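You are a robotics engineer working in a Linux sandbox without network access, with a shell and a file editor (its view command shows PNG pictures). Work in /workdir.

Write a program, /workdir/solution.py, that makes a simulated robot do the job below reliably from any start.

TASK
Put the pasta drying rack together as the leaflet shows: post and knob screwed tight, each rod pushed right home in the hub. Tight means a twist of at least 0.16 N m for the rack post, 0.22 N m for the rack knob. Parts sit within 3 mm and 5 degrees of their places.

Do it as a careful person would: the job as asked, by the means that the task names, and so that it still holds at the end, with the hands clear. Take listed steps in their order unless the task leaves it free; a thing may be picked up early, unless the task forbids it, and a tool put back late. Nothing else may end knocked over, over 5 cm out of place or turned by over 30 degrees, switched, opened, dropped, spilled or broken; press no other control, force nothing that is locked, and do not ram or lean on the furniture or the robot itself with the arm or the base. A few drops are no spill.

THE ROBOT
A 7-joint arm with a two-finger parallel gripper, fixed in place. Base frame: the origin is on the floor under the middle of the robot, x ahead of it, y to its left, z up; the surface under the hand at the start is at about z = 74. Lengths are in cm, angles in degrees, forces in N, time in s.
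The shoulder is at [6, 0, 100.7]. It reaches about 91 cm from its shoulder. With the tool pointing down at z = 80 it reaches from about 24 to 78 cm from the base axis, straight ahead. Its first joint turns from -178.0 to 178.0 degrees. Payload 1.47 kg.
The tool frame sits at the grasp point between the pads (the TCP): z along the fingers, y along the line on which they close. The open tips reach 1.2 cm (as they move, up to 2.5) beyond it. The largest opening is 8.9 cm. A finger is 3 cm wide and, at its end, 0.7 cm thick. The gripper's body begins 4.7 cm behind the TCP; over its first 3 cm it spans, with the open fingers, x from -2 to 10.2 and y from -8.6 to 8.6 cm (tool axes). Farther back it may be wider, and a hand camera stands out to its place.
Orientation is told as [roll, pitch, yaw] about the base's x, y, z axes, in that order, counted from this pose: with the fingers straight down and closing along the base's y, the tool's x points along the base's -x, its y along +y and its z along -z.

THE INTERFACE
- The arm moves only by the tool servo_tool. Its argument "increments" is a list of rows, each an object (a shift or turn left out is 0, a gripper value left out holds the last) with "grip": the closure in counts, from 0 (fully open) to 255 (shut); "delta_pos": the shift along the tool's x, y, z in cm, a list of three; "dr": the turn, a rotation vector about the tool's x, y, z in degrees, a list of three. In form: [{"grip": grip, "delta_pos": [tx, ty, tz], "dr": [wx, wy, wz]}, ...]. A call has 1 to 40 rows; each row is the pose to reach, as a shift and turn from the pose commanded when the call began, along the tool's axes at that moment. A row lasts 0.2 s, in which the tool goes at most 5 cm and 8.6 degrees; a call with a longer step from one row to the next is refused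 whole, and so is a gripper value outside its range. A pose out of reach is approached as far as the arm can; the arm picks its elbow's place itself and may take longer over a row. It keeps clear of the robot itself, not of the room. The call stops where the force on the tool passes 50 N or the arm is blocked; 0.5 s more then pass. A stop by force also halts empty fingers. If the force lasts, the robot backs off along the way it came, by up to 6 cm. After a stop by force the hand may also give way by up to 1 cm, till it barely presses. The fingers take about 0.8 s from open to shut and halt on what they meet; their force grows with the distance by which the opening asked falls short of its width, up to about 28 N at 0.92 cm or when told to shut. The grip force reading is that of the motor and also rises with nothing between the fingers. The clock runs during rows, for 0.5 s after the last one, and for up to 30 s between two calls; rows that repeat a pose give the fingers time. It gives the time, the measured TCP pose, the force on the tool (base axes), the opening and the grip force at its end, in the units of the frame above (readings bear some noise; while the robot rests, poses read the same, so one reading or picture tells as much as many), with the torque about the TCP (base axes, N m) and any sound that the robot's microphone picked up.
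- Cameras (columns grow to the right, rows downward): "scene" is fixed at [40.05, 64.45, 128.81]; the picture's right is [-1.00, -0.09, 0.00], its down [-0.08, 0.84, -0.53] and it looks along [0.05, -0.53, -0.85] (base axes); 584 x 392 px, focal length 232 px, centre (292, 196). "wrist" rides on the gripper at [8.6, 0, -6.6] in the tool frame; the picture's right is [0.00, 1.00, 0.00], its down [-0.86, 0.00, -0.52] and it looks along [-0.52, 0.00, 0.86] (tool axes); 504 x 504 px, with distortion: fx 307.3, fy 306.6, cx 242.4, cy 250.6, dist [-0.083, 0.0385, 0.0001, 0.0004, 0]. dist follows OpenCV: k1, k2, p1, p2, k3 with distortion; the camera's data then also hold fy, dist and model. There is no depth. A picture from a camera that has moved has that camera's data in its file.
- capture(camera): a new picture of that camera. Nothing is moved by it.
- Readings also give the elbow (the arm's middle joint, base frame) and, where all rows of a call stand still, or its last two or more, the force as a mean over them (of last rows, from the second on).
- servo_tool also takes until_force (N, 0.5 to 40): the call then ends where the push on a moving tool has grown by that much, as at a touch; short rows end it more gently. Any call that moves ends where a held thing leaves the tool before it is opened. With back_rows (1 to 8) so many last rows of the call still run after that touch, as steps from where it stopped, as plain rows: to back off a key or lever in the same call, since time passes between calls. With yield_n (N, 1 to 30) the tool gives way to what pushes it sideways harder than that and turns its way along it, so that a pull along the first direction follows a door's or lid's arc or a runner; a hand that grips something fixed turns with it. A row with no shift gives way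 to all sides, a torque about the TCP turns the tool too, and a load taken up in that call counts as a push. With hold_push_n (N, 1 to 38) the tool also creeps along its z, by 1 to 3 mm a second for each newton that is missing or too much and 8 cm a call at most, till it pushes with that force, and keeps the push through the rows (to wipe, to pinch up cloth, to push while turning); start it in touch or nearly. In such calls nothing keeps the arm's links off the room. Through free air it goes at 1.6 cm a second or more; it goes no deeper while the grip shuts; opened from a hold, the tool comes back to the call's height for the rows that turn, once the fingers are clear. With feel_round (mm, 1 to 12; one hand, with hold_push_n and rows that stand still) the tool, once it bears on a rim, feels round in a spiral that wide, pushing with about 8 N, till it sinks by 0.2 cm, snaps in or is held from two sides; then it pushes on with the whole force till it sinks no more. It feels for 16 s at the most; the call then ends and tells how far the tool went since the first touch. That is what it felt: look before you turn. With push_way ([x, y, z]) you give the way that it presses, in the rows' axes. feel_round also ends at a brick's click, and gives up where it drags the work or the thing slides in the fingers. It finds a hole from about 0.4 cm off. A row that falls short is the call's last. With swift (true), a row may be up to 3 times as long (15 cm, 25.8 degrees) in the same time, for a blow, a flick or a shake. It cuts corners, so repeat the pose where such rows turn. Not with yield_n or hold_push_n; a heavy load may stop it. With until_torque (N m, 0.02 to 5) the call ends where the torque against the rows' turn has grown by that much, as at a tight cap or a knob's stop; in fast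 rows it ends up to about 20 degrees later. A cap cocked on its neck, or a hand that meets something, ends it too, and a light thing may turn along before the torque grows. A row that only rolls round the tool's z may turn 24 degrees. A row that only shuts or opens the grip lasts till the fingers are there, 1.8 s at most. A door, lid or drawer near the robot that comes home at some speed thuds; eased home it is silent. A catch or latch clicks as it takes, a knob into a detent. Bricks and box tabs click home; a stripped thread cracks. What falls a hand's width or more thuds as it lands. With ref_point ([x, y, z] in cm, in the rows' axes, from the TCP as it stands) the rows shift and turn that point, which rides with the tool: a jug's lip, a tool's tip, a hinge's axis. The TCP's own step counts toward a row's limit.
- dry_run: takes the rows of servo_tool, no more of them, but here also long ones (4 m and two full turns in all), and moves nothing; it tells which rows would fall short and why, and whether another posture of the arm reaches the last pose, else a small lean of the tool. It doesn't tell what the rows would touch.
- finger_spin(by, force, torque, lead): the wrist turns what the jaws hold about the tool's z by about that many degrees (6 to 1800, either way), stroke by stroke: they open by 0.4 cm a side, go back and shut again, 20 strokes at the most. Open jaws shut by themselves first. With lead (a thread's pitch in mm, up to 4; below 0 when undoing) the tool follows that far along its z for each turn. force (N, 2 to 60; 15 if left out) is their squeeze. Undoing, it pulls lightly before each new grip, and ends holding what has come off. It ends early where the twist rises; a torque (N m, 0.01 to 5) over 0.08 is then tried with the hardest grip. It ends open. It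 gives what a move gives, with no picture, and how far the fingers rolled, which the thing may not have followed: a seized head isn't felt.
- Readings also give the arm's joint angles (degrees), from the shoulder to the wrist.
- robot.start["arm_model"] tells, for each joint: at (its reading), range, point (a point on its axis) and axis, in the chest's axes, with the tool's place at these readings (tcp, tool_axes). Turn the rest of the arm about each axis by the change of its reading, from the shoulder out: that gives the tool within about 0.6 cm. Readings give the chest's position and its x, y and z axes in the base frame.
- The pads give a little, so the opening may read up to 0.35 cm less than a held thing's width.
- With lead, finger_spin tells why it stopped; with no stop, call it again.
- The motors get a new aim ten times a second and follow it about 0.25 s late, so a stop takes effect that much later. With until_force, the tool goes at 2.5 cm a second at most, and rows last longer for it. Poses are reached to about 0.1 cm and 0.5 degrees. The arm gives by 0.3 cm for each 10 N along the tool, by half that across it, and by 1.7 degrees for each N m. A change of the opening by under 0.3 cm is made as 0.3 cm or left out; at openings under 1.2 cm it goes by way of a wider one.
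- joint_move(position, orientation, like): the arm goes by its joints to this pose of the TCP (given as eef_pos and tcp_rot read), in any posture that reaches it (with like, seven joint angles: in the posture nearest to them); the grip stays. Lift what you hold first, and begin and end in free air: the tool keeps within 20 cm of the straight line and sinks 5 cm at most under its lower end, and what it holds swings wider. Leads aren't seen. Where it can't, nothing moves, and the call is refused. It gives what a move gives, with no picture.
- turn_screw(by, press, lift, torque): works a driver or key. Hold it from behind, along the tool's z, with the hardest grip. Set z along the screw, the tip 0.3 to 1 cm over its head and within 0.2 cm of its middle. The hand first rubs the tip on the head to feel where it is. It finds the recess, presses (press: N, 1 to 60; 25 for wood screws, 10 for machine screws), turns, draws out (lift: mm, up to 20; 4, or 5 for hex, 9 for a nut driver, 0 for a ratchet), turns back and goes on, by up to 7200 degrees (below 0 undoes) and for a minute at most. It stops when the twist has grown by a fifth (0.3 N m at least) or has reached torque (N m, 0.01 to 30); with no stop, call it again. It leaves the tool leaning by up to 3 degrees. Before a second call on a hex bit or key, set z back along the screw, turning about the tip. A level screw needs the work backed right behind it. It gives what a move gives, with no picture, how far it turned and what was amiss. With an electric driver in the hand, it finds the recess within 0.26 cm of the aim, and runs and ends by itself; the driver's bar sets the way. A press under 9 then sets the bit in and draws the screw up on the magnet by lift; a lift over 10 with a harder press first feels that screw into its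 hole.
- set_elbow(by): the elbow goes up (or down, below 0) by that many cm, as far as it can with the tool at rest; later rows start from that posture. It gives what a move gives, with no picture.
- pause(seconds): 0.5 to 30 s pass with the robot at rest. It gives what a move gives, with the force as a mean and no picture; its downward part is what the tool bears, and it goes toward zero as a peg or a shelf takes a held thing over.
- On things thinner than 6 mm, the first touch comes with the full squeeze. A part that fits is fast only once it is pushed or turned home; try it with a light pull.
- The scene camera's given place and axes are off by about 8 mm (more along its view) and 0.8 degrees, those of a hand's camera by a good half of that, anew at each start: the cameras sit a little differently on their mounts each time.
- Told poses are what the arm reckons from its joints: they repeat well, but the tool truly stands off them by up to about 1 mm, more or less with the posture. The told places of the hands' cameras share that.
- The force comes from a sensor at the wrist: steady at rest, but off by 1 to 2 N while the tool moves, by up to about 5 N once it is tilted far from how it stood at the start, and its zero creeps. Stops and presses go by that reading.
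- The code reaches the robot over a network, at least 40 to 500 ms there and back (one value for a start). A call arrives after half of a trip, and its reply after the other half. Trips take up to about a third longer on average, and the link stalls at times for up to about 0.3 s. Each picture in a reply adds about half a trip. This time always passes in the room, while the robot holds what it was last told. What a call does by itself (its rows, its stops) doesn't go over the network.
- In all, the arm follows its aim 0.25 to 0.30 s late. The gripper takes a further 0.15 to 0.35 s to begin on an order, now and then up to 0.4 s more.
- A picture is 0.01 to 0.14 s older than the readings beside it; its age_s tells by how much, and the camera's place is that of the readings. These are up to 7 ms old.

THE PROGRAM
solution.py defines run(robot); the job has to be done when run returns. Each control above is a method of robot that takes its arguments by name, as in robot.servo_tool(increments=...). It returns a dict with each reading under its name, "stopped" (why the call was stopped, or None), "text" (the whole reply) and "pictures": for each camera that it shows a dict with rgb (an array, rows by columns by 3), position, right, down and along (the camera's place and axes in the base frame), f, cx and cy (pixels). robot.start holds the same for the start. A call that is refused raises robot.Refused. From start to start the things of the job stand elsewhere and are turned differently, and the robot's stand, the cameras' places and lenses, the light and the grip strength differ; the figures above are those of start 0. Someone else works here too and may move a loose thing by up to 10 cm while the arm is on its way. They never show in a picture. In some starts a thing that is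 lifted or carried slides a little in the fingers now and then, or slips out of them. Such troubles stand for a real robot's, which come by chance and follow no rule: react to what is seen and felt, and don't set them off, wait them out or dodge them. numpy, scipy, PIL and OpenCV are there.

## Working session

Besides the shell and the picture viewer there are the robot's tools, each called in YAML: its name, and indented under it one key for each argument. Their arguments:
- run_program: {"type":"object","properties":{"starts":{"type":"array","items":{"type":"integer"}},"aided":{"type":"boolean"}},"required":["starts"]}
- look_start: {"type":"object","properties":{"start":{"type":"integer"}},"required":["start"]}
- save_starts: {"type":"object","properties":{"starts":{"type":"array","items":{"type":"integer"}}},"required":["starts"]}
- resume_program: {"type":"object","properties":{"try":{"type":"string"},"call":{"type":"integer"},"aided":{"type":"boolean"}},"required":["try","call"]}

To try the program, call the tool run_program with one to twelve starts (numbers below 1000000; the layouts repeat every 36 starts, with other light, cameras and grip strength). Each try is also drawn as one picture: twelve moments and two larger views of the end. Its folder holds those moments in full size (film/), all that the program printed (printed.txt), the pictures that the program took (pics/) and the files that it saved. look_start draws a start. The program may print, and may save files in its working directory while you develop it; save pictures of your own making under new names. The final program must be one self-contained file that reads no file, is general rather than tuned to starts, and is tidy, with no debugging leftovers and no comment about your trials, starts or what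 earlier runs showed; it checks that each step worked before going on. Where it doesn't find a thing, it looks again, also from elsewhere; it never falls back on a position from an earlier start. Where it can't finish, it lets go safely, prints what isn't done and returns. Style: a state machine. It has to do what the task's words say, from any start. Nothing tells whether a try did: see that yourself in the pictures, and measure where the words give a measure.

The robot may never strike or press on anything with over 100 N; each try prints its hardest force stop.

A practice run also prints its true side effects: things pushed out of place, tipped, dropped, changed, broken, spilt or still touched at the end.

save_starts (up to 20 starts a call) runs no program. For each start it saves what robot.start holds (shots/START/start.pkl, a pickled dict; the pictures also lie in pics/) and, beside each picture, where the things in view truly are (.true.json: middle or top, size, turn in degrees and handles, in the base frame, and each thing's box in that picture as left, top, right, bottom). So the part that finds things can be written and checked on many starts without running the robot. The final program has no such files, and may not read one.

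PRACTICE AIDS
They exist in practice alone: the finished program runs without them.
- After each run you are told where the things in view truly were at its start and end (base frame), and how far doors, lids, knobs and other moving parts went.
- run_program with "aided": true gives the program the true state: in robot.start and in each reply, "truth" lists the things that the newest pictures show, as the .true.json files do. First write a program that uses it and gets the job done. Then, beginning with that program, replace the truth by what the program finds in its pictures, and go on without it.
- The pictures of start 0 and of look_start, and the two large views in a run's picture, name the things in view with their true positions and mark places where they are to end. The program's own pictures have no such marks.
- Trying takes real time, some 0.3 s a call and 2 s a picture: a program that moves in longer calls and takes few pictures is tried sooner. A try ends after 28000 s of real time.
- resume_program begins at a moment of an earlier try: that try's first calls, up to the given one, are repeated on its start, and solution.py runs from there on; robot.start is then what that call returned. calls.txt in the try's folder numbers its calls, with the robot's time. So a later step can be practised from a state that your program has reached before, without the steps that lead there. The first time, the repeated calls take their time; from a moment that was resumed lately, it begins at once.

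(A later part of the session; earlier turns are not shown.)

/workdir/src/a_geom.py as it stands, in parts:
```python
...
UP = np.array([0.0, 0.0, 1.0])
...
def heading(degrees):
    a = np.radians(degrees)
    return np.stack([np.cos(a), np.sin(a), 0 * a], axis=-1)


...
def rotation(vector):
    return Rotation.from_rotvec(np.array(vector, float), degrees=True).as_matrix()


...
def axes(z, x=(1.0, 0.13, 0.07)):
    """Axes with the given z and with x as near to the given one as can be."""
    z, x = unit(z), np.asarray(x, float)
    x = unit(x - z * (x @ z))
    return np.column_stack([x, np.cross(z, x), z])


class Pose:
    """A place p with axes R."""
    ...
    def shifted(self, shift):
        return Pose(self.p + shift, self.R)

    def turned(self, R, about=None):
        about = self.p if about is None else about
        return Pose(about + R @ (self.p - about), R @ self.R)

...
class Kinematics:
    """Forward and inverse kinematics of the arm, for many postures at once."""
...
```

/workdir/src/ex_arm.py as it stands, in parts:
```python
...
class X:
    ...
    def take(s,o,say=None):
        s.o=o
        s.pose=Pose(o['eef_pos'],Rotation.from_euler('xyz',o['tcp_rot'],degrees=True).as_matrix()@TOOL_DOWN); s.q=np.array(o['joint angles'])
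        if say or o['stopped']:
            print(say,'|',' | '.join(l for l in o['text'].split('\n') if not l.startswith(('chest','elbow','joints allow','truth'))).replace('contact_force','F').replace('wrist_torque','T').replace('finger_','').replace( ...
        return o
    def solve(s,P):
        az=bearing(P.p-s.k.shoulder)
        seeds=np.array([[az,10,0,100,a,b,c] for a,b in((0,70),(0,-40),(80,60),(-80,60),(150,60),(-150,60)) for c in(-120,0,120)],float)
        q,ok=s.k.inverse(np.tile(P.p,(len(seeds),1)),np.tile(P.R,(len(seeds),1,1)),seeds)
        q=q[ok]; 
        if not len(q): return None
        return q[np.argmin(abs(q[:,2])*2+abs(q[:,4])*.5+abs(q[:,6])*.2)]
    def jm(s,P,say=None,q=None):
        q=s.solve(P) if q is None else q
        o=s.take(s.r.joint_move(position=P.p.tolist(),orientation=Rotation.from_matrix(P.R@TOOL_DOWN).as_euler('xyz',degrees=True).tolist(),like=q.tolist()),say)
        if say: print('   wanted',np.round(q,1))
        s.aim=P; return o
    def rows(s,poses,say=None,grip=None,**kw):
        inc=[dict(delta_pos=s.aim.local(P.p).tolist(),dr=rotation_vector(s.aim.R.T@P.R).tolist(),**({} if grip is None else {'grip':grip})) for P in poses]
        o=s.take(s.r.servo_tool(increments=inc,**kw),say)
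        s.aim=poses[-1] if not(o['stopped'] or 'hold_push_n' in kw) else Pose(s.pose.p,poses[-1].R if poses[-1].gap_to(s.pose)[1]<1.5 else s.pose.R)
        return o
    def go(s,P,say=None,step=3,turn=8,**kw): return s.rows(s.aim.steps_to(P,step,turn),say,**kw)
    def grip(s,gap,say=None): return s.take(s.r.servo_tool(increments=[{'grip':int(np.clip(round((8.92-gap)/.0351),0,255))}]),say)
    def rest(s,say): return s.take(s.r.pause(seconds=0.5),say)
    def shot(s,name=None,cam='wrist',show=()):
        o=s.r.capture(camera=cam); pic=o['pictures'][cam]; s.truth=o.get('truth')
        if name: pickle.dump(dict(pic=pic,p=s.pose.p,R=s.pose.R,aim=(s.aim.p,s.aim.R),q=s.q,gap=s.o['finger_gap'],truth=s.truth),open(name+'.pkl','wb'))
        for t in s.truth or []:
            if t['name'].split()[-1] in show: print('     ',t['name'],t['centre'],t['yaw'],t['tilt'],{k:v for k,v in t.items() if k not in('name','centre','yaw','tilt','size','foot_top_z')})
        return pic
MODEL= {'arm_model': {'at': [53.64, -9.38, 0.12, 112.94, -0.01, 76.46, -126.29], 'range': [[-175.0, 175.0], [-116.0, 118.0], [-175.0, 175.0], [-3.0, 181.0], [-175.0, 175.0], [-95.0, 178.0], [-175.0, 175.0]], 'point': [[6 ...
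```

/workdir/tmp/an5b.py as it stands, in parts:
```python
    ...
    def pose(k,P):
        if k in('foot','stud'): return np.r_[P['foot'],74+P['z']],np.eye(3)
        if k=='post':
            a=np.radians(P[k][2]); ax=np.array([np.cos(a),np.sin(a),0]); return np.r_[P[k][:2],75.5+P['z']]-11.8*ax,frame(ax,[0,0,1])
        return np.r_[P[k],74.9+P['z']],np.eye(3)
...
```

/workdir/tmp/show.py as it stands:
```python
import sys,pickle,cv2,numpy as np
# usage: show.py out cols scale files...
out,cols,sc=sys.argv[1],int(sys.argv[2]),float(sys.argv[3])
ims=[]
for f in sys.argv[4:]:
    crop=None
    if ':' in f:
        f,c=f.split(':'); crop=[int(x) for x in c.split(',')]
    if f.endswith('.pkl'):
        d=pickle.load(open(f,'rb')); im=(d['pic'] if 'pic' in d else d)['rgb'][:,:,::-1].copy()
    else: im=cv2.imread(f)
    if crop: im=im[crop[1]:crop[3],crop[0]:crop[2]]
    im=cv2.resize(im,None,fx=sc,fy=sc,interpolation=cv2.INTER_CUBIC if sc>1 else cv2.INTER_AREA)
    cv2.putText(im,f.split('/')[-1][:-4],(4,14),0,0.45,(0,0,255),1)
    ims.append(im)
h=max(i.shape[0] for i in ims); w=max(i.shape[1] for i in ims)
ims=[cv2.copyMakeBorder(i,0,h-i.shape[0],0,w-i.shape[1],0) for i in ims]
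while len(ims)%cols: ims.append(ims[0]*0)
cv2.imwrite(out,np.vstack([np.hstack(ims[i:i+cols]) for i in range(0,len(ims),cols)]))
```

```bash
cd /workdir && cat runs/006_start20/calls.txt | tr '\n' ';'; cat > src/ex4.py <<'E'
def down(p,yaw,tilt=0):
    h=heading(yaw); z=-UP*np.cos(np.radians(tilt))+h*np.sin(np.radians(tilt))
    return Pose(p,axes(z,h))
F=np.array([45.8,11.7,74])
s,c=np.sin(np.radians(35)),np.cos(np.radians(35))
z=np.array([-c,0,-s]); g=Pose(np.array([-.8,0,9.])-2.46*z,axes(z,[s,0,-c]))
def run(robot):
    a=X(robot)
    g.p[0]-=.07
    P=Pose(F+[0,0,5],axes(UP,heading(-80)))@g
    a.jm(P.shifted(UP*10),'jm'); a.go(P.shifted(UP*.6)); a.rest('over'); a.shot('over',show=['post','foot'])
    a.go(P.shifted(-UP*1.8),'lower',step=.1,until_force=4); a.rest('rest'); a.shot('low',show=['post','foot'])
    print(P.p)
    a.grip(3.6,'open'); a.shot('open',show=['post']); a.grip(6); a.rest(None); a.shot('open2',show=['post'])
E
cat src/a_geom.py src/ex_arm.py src/ex4.py > solution.py
python3 - <<'E'
import sys; sys.path.insert(0,'/workdir')
from solution import *
np.set_printoptions(precision=0,suppress=True)
x=X.__new__(X); x.k=Kinematics(MODEL)
for h in range(-180,180,20): print(h,x.solve(Pose(F+[0,0,5],axes(UP,heading(h)))@g))
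E
```

```text
1 1.5 s servo_tool;2 4.0 s joint_move;3 4.2 s capture;4 5.6 s servo_tool;5 7.5 s servo_tool;6 7.7 s capture;7 9.9 s servo_tool;8 10.1 s capture;9 12.3 s servo_tool;10 13.5 s pause;11 13.7 s capture;12 17.0 s joint_move;13 18.8 s servo_tool;14 19.9 s pause;15 20.1 s capture;16 22.2 s servo_tool;17 23.3 s pause;18 23.5 s capture;-180 [  18.  -19.    0.  160. -132.   20.  -35.]
-160 [ 16. -18.   0. 157. 168.  14.  10.]
-140 [ 10. -19.   0. 160. 116.  27.  43.]
-120 [ -2. -12.  -2. 155.  86.  47.  47.]
-100 [ -8.  -1.  -2. 143.  67.  63.  44.]
-80 [ -9.  10.  -1. 128.  52.  76.  40.]
-60 [ -7.  20.  -1. 113.  41.  89.  35.]
-40 [ -3.  30.   0.  98.  30. 100.  29.]
-20 [  3.  38.  -0.  84.  20. 110.  21.]
0 [ 10.  43.   0.  74.   9. 117.  10.]
20 [ 18.  45.   0.  71.  -2. 119.  -2.]
40 [ 25.  42.  -0.  77. -13. 115. -14.]
60 [ 32.  35.   0.  89. -24. 107. -24.]
80 [ 37.  26.   0. 103. -34.  96. -32.]
100 [ 41.  16.   1. 119. -45.  84. -37.]
120 [ 42.   6.   1. 134. -57.  72. -42.]
140 [ 39.  -5.   2. 148. -73.  58. -45.]
160 [ 31. -16.   1. 158. -95.  40. -47.]
```

resume_program:
  try: "runs/006_start20"
  call: 10
  aided: true

```text
start 20: the program ran to its end; ended at 31 s after 12 calls; force stops 0; side effects: none; picture: runs/007_start20/film.png
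truly, at the start (base frame, cm): marble foot middle [45.8, 11.7, 76.5], turned -160.0 degrees; rack hub middle [47.0, -16.8, 76.9], turned -108.0 degrees; drying rod middle [38.4, 54.0, 76.6], turned 102.0 degrees; drying rod middle [39.2, 50.1, 76.6], turned 102.0 degrees; drying rod middle [40.0, 46.2, 76.6], turned 102.0 degrees; drying rod middle [40.8, 42.3, 76.6], turned 102.0 degrees; drying rod middle [41.6, 38.4, 76.6], turned 102.0 degrees; drying rod middle [42.4, 34.4, 76.6], turned 102.0 degrees; rack post middle [58.0, -16.3, 76.2], turned 46.0 degrees; rack knob middle [39.7, -26.5, 76.7], turned 146.0 degrees; rod board middle [40.4, 44.3, 75.3], turned -78.0 degrees
truly, at the end (base frame, cm): marble foot middle [45.8, 11.7, 76.5], turned -160.0 degrees; rack hub middle [47.0, -16.8, 76.9], turned -108.0 degrees; drying rod middle [38.4, 54.0, 76.6], turned 102.0 degrees; drying rod middle [39.2, 50.1, 76.6], turned 102.0 degrees; drying rod middle [40.0, 46.2, 76.6], turned 102.0 degrees; drying rod middle [40.8, 42.3, 76.6], turned 102.0 degrees; drying rod middle [41.6, 38.4, 76.6], turned 102.0 degrees; drying rod middle [42.4, 34.4, 76.6], turned 102.0 degrees; rack post middle [45.8, 11.7, 89.9], turned -79.0 degrees; rack knob middle [39.7, -26.5, 76.7], turned 146.0 degrees; pasta rack leaflet middle [80.0, 9.0, 87.3], turned -90.0 degrees; rod board middle [40.4, 44.3, 75.3], turned -78.0 degrees; hub board middle [46.8, -24.6, 75.9], turned -93.0 degrees
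model in start: True
jm | time_s: 17.6 | eef_pos: [46.0, 10.59, 99.36] | tcp_rot: [-0.2, -54.9, 100.1] | F: [0.2, -0.1, -0.9] | T: [0.03, 0.02, 0.07] | gap: 3.0 | force: 27.7 | q: [-14.5, -0.2, 2.9, 123.8, 49.7, 86.0, 50.8]
   wanted [ -9.9  -0.2  -1.7 123.8  49.7  86.2  50.9]
over | time_s: 20.4 | eef_pos: [46.03, 10.57, 89.99] | tcp_rot: [0.1, -54.9, 99.9] | F: [0.2, 0.3, -0.5] | mean force: [0.2, 0.13, -0.67] | T: [-0.06, 0.01, 0.07] | gap: 3.0 | force: 28.3 | q: [-13.5, 9.1, 3.4, 128.3, 51.7, 76.4, 41.1]
      marble foot [45.8, 11.7, 76.5] -160.0 0 {}
      rack post [45.7, 11.8, 91.4] -79.0 0 {}
lower | time_s: 24.5 | eef_pos: [46.12, 10.52, 88.6] | tcp_rot: [0.1, -54.9, 99.9] | F: [2.8, -0.1, -0.4] | T: [0.01, 0.03, 0.02] | gap: 3.0 | force: 27.7 | q: [-13.3, 10.8, 3.3, 128.5, 52.1, 75.0, 39.6] | stopped in row 16: the force on the tool changed by as much as was asked; the commanded pose now lies on the row's line, as far along as the tool got
rest | time_s: 25.7 | eef_pos: [46.12, 10.52, 88.6] | tcp_rot: [0.1, -54.9, 99.9] | F: [3.1, -0.2, -0.5] | mean force: [2.96, -0.19, -0.37] | T: [0.02, 0.05, 0.06] | gap: 3.0 | force: 27.9 | q: [-13.3, 10.8, 3.3, 128.5, 52.1, 75.0, 39.6]
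      marble foot [45.8, 11.7, 76.5] -160.0 0 {}
      rack post [45.8, 11.7, 89.9] -79.0 0 {}
[45.99884696 10.57228283 89.41099803]
open | time_s: 27.7 | eef_pos: [46.03, 10.55, 88.59] | tcp_rot: [0.1, -54.9, 99.9] | F: [0.4, 0.1, 0.1] | mean force: [0.96, 0.02, 0.04] | T: [0.01, 0.05, 0.1] | gap: 3.6 | force: 0.0 | q: [-13.3, 10.7, 3.3, 128.7, 52.2, 74.9, 39.6]
      rack post [45.8, 11.7, 89.9] -79.0 0 {}
      rack post [45.8, 11.7, 89.9] -79.0 0 {}
```

```bash
cd /workdir
tail -3 runs/007_start20/calls.txt; cat > src/ex5.py <<'E'
def down(p,yaw,tilt=0):
    h=heading(yaw); z=-UP*np.cos(np.radians(tilt))+h*np.sin(np.radians(tilt))
    return Pose(p,axes(z,h))
F=np.array([45.8,11.7,74])
def run(robot):
    a=X(robot)
    a.go(a.aim.shifted(heading(-80)*8+UP*4)); a.go(a.aim.shifted(UP*20))
    a.jm(down(F+[0,0,36],10)); a.go(down(F+[0,0,31],10)); a.shot('top')
    a.go(down(F+[0,0,25.1],10),'at',until_force=5); a.grip(0,'shut'); a.shot('shut',show=['post'])
    for i in range(6):
        o=a.take(robot.finger_spin(by=360,lead=1.5,torque=0.22),'spin'); a.shot(show=['post','foot'])
        print({k:v for k,v in o.items() if k not in('truth','text') and k not in robot.start})
        if 'twist' in o['text'] or 'tight' in o['text']: break
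E
cat src/a_geom.py src/ex_arm.py src/ex5.py > solution.py
```

```text
20 29.7 s servo_tool
21 30.9 s pause
22 31.1 s capture
```

resume_program:
  try: "runs/007_start20"
  call: 21
  aided: true

```text
start 20: the program ran to its end; ended at 189 s after 18 calls; force stops 0; side effects: none; picture: runs/008_start20/film.png
truly, at the start (base frame, cm): marble foot middle [45.8, 11.7, 76.5], turned -160.0 degrees; rack hub middle [47.0, -16.8, 76.9], turned -108.0 degrees; drying rod middle [38.4, 54.0, 76.6], turned 102.0 degrees; drying rod middle [39.2, 50.1, 76.6], turned 102.0 degrees; drying rod middle [40.0, 46.2, 76.6], turned 102.0 degrees; drying rod middle [40.8, 42.3, 76.6], turned 102.0 degrees; drying rod middle [41.6, 38.4, 76.6], turned 102.0 degrees; drying rod middle [42.4, 34.4, 76.6], turned 102.0 degrees; rack post middle [58.0, -16.3, 76.2], turned 46.0 degrees; rack knob middle [39.7, -26.5, 76.7], turned 146.0 degrees; rod board middle [40.4, 44.3, 75.3], turned -78.0 degrees
truly, at the end (base frame, cm): marble foot middle [45.8, 11.7, 76.5], turned -160.0 degrees; rack hub middle [47.0, -16.8, 76.9], turned -108.0 degrees; drying rod middle [38.4, 54.0, 76.6], turned 102.0 degrees; drying rod middle [39.2, 50.1, 76.6], turned 102.0 degrees; drying rod middle [40.0, 46.2, 76.6], turned 102.0 degrees; drying rod middle [40.8, 42.3, 76.6], turned 102.0 degrees; drying rod middle [41.6, 38.4, 76.6], turned 102.0 degrees; drying rod middle [42.4, 34.4, 76.6], turned 102.0 degrees; rack post middle [45.8, 11.7, 89.4], turned -68.0 degrees; rack knob middle [39.7, -26.5, 76.7], turned 146.0 degrees; pasta rack leaflet middle [80.0, 9.0, 87.3], turned -90.0 degrees; rod board middle [40.4, 44.3, 75.3], turned -78.0 degrees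; hub board middle [46.8, -24.6, 75.9], turned -93.0 degrees
 | F: [-0.1, 0.2, 0.3] | T: [-0.02, -0.01, 0.01] | gap: 6.0 | force: 0.1 | q: [15.4, -11.0, 0.9, 124.8, 0.2, 66.5, 6.3]
shut | time_s: 42.8 | eef_pos: [45.81, 11.7, 99.09] | tcp_rot: [0.1, -0.2, -170.1] | F: [-0.2, -0.8, 0.1] | mean force: [-0.15, -0.2, 0.33] | T: [-0.01, -0.05, 0.0] | gap: 1.4 | force: 28.2 | q: [15.4, -11.1, 0.9, 124.8, 0.1, 66.6, 6.4]
      rack post [45.8, 11.7, 89.9] -79.0 0 {}
spin | time_s: 71.5 | eef_pos: [45.91, 11.68, 98.9] | tcp_rot: [0.2, -0.2, -170.3] | F: [0.1, -0.2, -0.1] | mean force: [0.03, 0.04, -0.18] | T: [0.04, 0.02, 0.0] | gap: 2.2 | force: 0.0 | q: [12.1, -10.9, 4.0, 124.8, 0.7, 66.2, 6.0] | fingers rolled: 360.0 | strokes: 4
      marble foot [45.8, 11.7, 76.5] -160.0 0 {}
      rack post [45.8, 11.7, 89.8] -79.0 0 {}
{'fingers rolled': 360.0, 'strokes': 4}
spin | time_s: 100.5 | eef_pos: [45.9, 11.7, 98.7] | tcp_rot: [0.2, -0.4, -170.2] | F: [-0.1, -0.2, 0.1] | mean force: [-0.19, -0.1, 0.05] | T: [0.04, -0.01, 0.0] | gap: 2.2 | force: 0.1 | q: [10.4, -10.7, 5.6, 124.9, 1.0, 66.1, 5.7] | fingers rolled: 360.0 | strokes: 4
      marble foot [45.8, 11.7, 76.5] -160.0 0 {}
      rack post [45.8, 11.7, 89.7] -78.0 0 {}
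{'fingers rolled': 360.0, 'strokes': 4}
spin | time_s: 129.5 | eef_pos: [45.96, 11.72, 98.52] | tcp_rot: [0.3, -0.5, -170.2] | F: [0.1, -0.3, -0.2] | mean force: [0.09, -0.35, -0.06] | T: [0.05, 0.02, 0.0] | gap: 2.2 | force: 0.1 | q: [9.1, -10.5, 6.9, 125.0, 1.1, 65.9, 5.6] | fingers rolled: 360.0 | strokes: 4
      marble foot [45.8, 11.7, 76.5] -160.0 0 {}
      rack post [45.8, 11.7, 89.6] -78.0 0 {}
{'fingers rolled': 360.0, 'strokes': 4}
spin | time_s: 158.4 | eef_pos: [45.87, 11.68, 98.42] | tcp_rot: [0.7, -0.5, -170.0] | F: [0.0, 0.0, 0.3] | mean force: [0.65, -0.09, 0.19] | T: [0.02, 0.01, -0.01] | gap: 2.2 | force: 0.0 | q: [8.5, -10.6, 7.7, 125.2, 0.8, 65.8, 5.7] | fingers rolled: 360.0 | strokes: 4
      marble foot [45.8, 11.7, 76.5] -160.0 0 {}
      rack post [45.8, 11.7, 89.5] -62.0 0 {}
{'fingers rolled': 360.0, 'strokes': 4}
spin | time_s: 188.5 | eef_pos: [46.09, 11.54, 98.37] | tcp_rot: [0.0, 0.0, 140.3] | F: [0.2, 0.0, 0.5] | mean force: [0.12, -0.26, 0.54] | T: [0.01, 0.04, -0.01] | gap: 2.2 | force: 0.1 | q: [4.3, -10.7, 11.0, 125.4, 2.2, 65.2, 53.9] | fingers rolled: 204.0 | strokes: 4 | stopped: the twist at the wrist rose to the torque asked for
      marble foot [45.8, 11.7, 76.5] -160.0 0 {}
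      rack post [45.8, 11.7, 89.4] -68.0 0 {}
{'fingers rolled': 204.0, 'strokes': 4}
```

```bash
cd /workdir
tail -2 runs/008_start20/calls.txt; cat > src/ex6.py <<'E'
def down(p,yaw,tilt=0):
    h=heading(yaw); z=-UP*np.cos(np.radians(tilt))+h*np.sin(np.radians(tilt))
    return Pose(p,axes(z,h))
F=np.array([45.8,11.7,74])
def run(robot):
    a=X(robot)
    a.grip(4.5); a.go(down(F+[0,0,25.1],40)); a.go(down(F+[0,0,22.9],40),'deep',step=.2,until_force=4)
    a.grip(0,'shut')
    for i in range(24):
        a.go(a.aim.turned(rotation(-UP*3)))
        t1=a.o['wrist_torque'][2]; ex=[l for l in a.o['text'].split('\n') if 'sound' in l or 'heard' in l]
        o=a.rest(None); print(i*3+3,t1,o['wrist_torque'],o['mean force'],ex)
        if i%4==3: a.shot(show=['post','foot'])
E
cat src/a_geom.py src/ex_arm.py src/ex6.py > solution.py
```

```text
38 188.5 s finger_spin
39 188.7 s capture
```

resume_program:
  try: "runs/008_start20"
  call: 38
  aided: true

```text
start 20: the program ran to its end; ended at 251 s after 58 calls; force stops 0; side effects: wj post is still touched; picture: runs/009_start20/film.png
truly, at the start (base frame, cm): marble foot middle [45.8, 11.7, 76.5], turned -160.0 degrees; rack hub middle [47.0, -16.8, 76.9], turned -108.0 degrees; drying rod middle [38.4, 54.0, 76.6], turned 102.0 degrees; drying rod middle [39.2, 50.1, 76.6], turned 102.0 degrees; drying rod middle [40.0, 46.2, 76.6], turned 102.0 degrees; drying rod middle [40.8, 42.3, 76.6], turned 102.0 degrees; drying rod middle [41.6, 38.4, 76.6], turned 102.0 degrees; drying rod middle [42.4, 34.4, 76.6], turned 102.0 degrees; rack post middle [58.0, -16.3, 76.2], turned 46.0 degrees; rack knob middle [39.7, -26.5, 76.7], turned 146.0 degrees; rod board middle [40.4, 44.3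, 75.3], turned -78.0 degrees
truly, at the end (base frame, cm): marble foot middle [45.8, 11.7, 76.5], turned -160.0 degrees; rack hub middle [47.0, -16.8, 76.9], turned -108.0 degrees; drying rod middle [38.4, 54.0, 76.6], turned 102.0 degrees; drying rod middle [39.2, 50.1, 76.6], turned 102.0 degrees; drying rod middle [40.0, 46.2, 76.6], turned 102.0 degrees; drying rod middle [40.8, 42.3, 76.6], turned 102.0 degrees; drying rod middle [41.6, 38.4, 76.6], turned 102.0 degrees; drying rod middle [42.4, 34.4, 76.6], turned 102.0 degrees; rack post middle [45.8, 11.7, 89.4], turned -79.0 degrees; rack knob middle [39.7, -26.5, 76.7], turned 146.0 degrees; pasta rack leaflet middle [80.0, 9.0, 87.3], turned -90.0 degrees; rod board middle [40.4, 44.3, 75.3], turned -78.0 degrees; hub board middle [46.8, -24.6, 75.9], turned -93.0 degrees
1.53, 98.36] | tcp_rot: [0.0, 0.0, 140.3] | F: [0.2, 0.0, 0.5] | mean force: [0.12, -0.26, 0.54] | T: [0.01, 0.04, -0.01] | gap: 2.2 | force: 0.0 | q: [4.3, -10.7, 11.0, 125.4, 2.2, 65.2, 53.9] | fingers rolled: 204.0 | strokes: 4 | stopped: the twist at the wrist rose to the torque asked for
deep | time_s: 195.8 | eef_pos: [45.84, 11.73, 96.93] | tcp_rot: [0.0, 0.0, -140.2] | F: [0.2, -0.4, 0.5] | T: [0.07, 0.03, 0.0] | gap: 4.48 | force: 0.0 | q: [11.2, -10.3, 5.0, 127.7, 1.0, 62.6, -24.2]
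shut | time_s: 197.8 | eef_pos: [45.86, 11.67, 96.95] | tcp_rot: [0.1, 0.0, -140.3] | F: [1.5, -2.2, 0.7] | mean force: [0.89, -1.41, 0.62] | T: [0.01, -0.02, -0.02] | gap: 3.0 | force: 28.3 | q: [11.2, -10.3, 5.0, 127.7, 0.9, 62.6, -24.1]
3 0.26 [0.02, 0.0, 0.25] [3.17, -2.07, 0.85] []
6 0.22 [-0.02, -0.02, 0.21] [0.95, -0.33, 0.28] []
9 0.18 [0.0, -0.02, 0.15] [2.01, -1.46, 0.53] []
12 0.26 [0.05, 0.07, 0.24] [0.6, -0.79, 0.52] []
      marble foot [45.8, 11.7, 76.5] -160.0 0 {}
      rack post [45.8, 11.7, 89.4] -71.0 0 {}
15 0.29 [0.03, 0.05, 0.26] [0.3, -0.27, 0.37] []
18 0.28 [0.05, -0.01, 0.27] [-0.02, -0.31, 0.11] []
21 0.29 [0.0, 0.02, 0.3] [-0.01, -0.3, 0.29] []
24 0.35 [0.07, 0.02, 0.33] [0.29, -0.42, 0.32] []
      marble foot [45.8, 11.7, 76.5] -160.0 0 {}
      rack post [45.8, 11.7, 89.4] -79.0 0 {}
27 0.31 [0.05, 0.0, 0.26] [-0.02, -0.6, 0.09] []
30 0.25 [0.06, 0.05, 0.23] [0.15, -0.36, 0.34] []
33 0.21 [0.03, 0.05, 0.17] [0.05, -0.22, 0.43] []
36 0.22 [0.07, 0.0, 0.19] [0.07, -0.31, 0.38] []
      marble foot [45.8, 11.7, 76.5] -160.0 0 {}
      rack post [45.8, 11.7, 89.4] -79.0 0 {}
39 0.29 [0.06, 0.06, 0.26] [0.31, -0.41, -0.01] []
42 0.38 [0.04, 0.01, 0.34] [0.16, -0.5, 0.27] []
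45 0.31 [0.03, 0.02, 0.28] [0.12, -0.4, 0.22] []
48 0.26 [0.03, 0.03, 0.23] [0.16, -0.42, 0.38] []
      marble foot [45.8, 11.7, 76.5] -160.0 0 {}
      rack post [45.8, 11.7, 89.4] -79.0 0 {}
51 0.21 [0.04, 0.04, 0.17] [-0.08, -0.08, 0.43] []
54 0.22 [0.05, 0.03, 0.22] [-0.03, -0.33, 0.38] []
57 0.29 [0.03, 0.02, 0.26] [0.09, -0.14, 0.5] []
60 0.35 [0.03, 0.02, 0.32] [-0.01, -0.23, 0.32] []
      marble foot [45.8, 11.7, 76.5] -160.0 0 {}
      rack post [45.8, 11.7, 89.4] -79.0 0 {}
63 0.31 [0.09, 0.02, 0.28] [0.06, -0.56, 0.58] []
66 0.26 [0.04, 0.07, 0.23] [0.12, -0.3, 0.17] []
69 0.22 [0.02, 0.08, 0.18] [0.29, -0.14, 0.44] []
72 0.21 [0.04, 0.0, 0.2] [-0.05, -0.21, 0.31] []
      marble foot [45.8, 11.7, 76.5] -160.0 0 {}
      rack post [45.8, 11.7, 89.4] -79.0 0 {}
```

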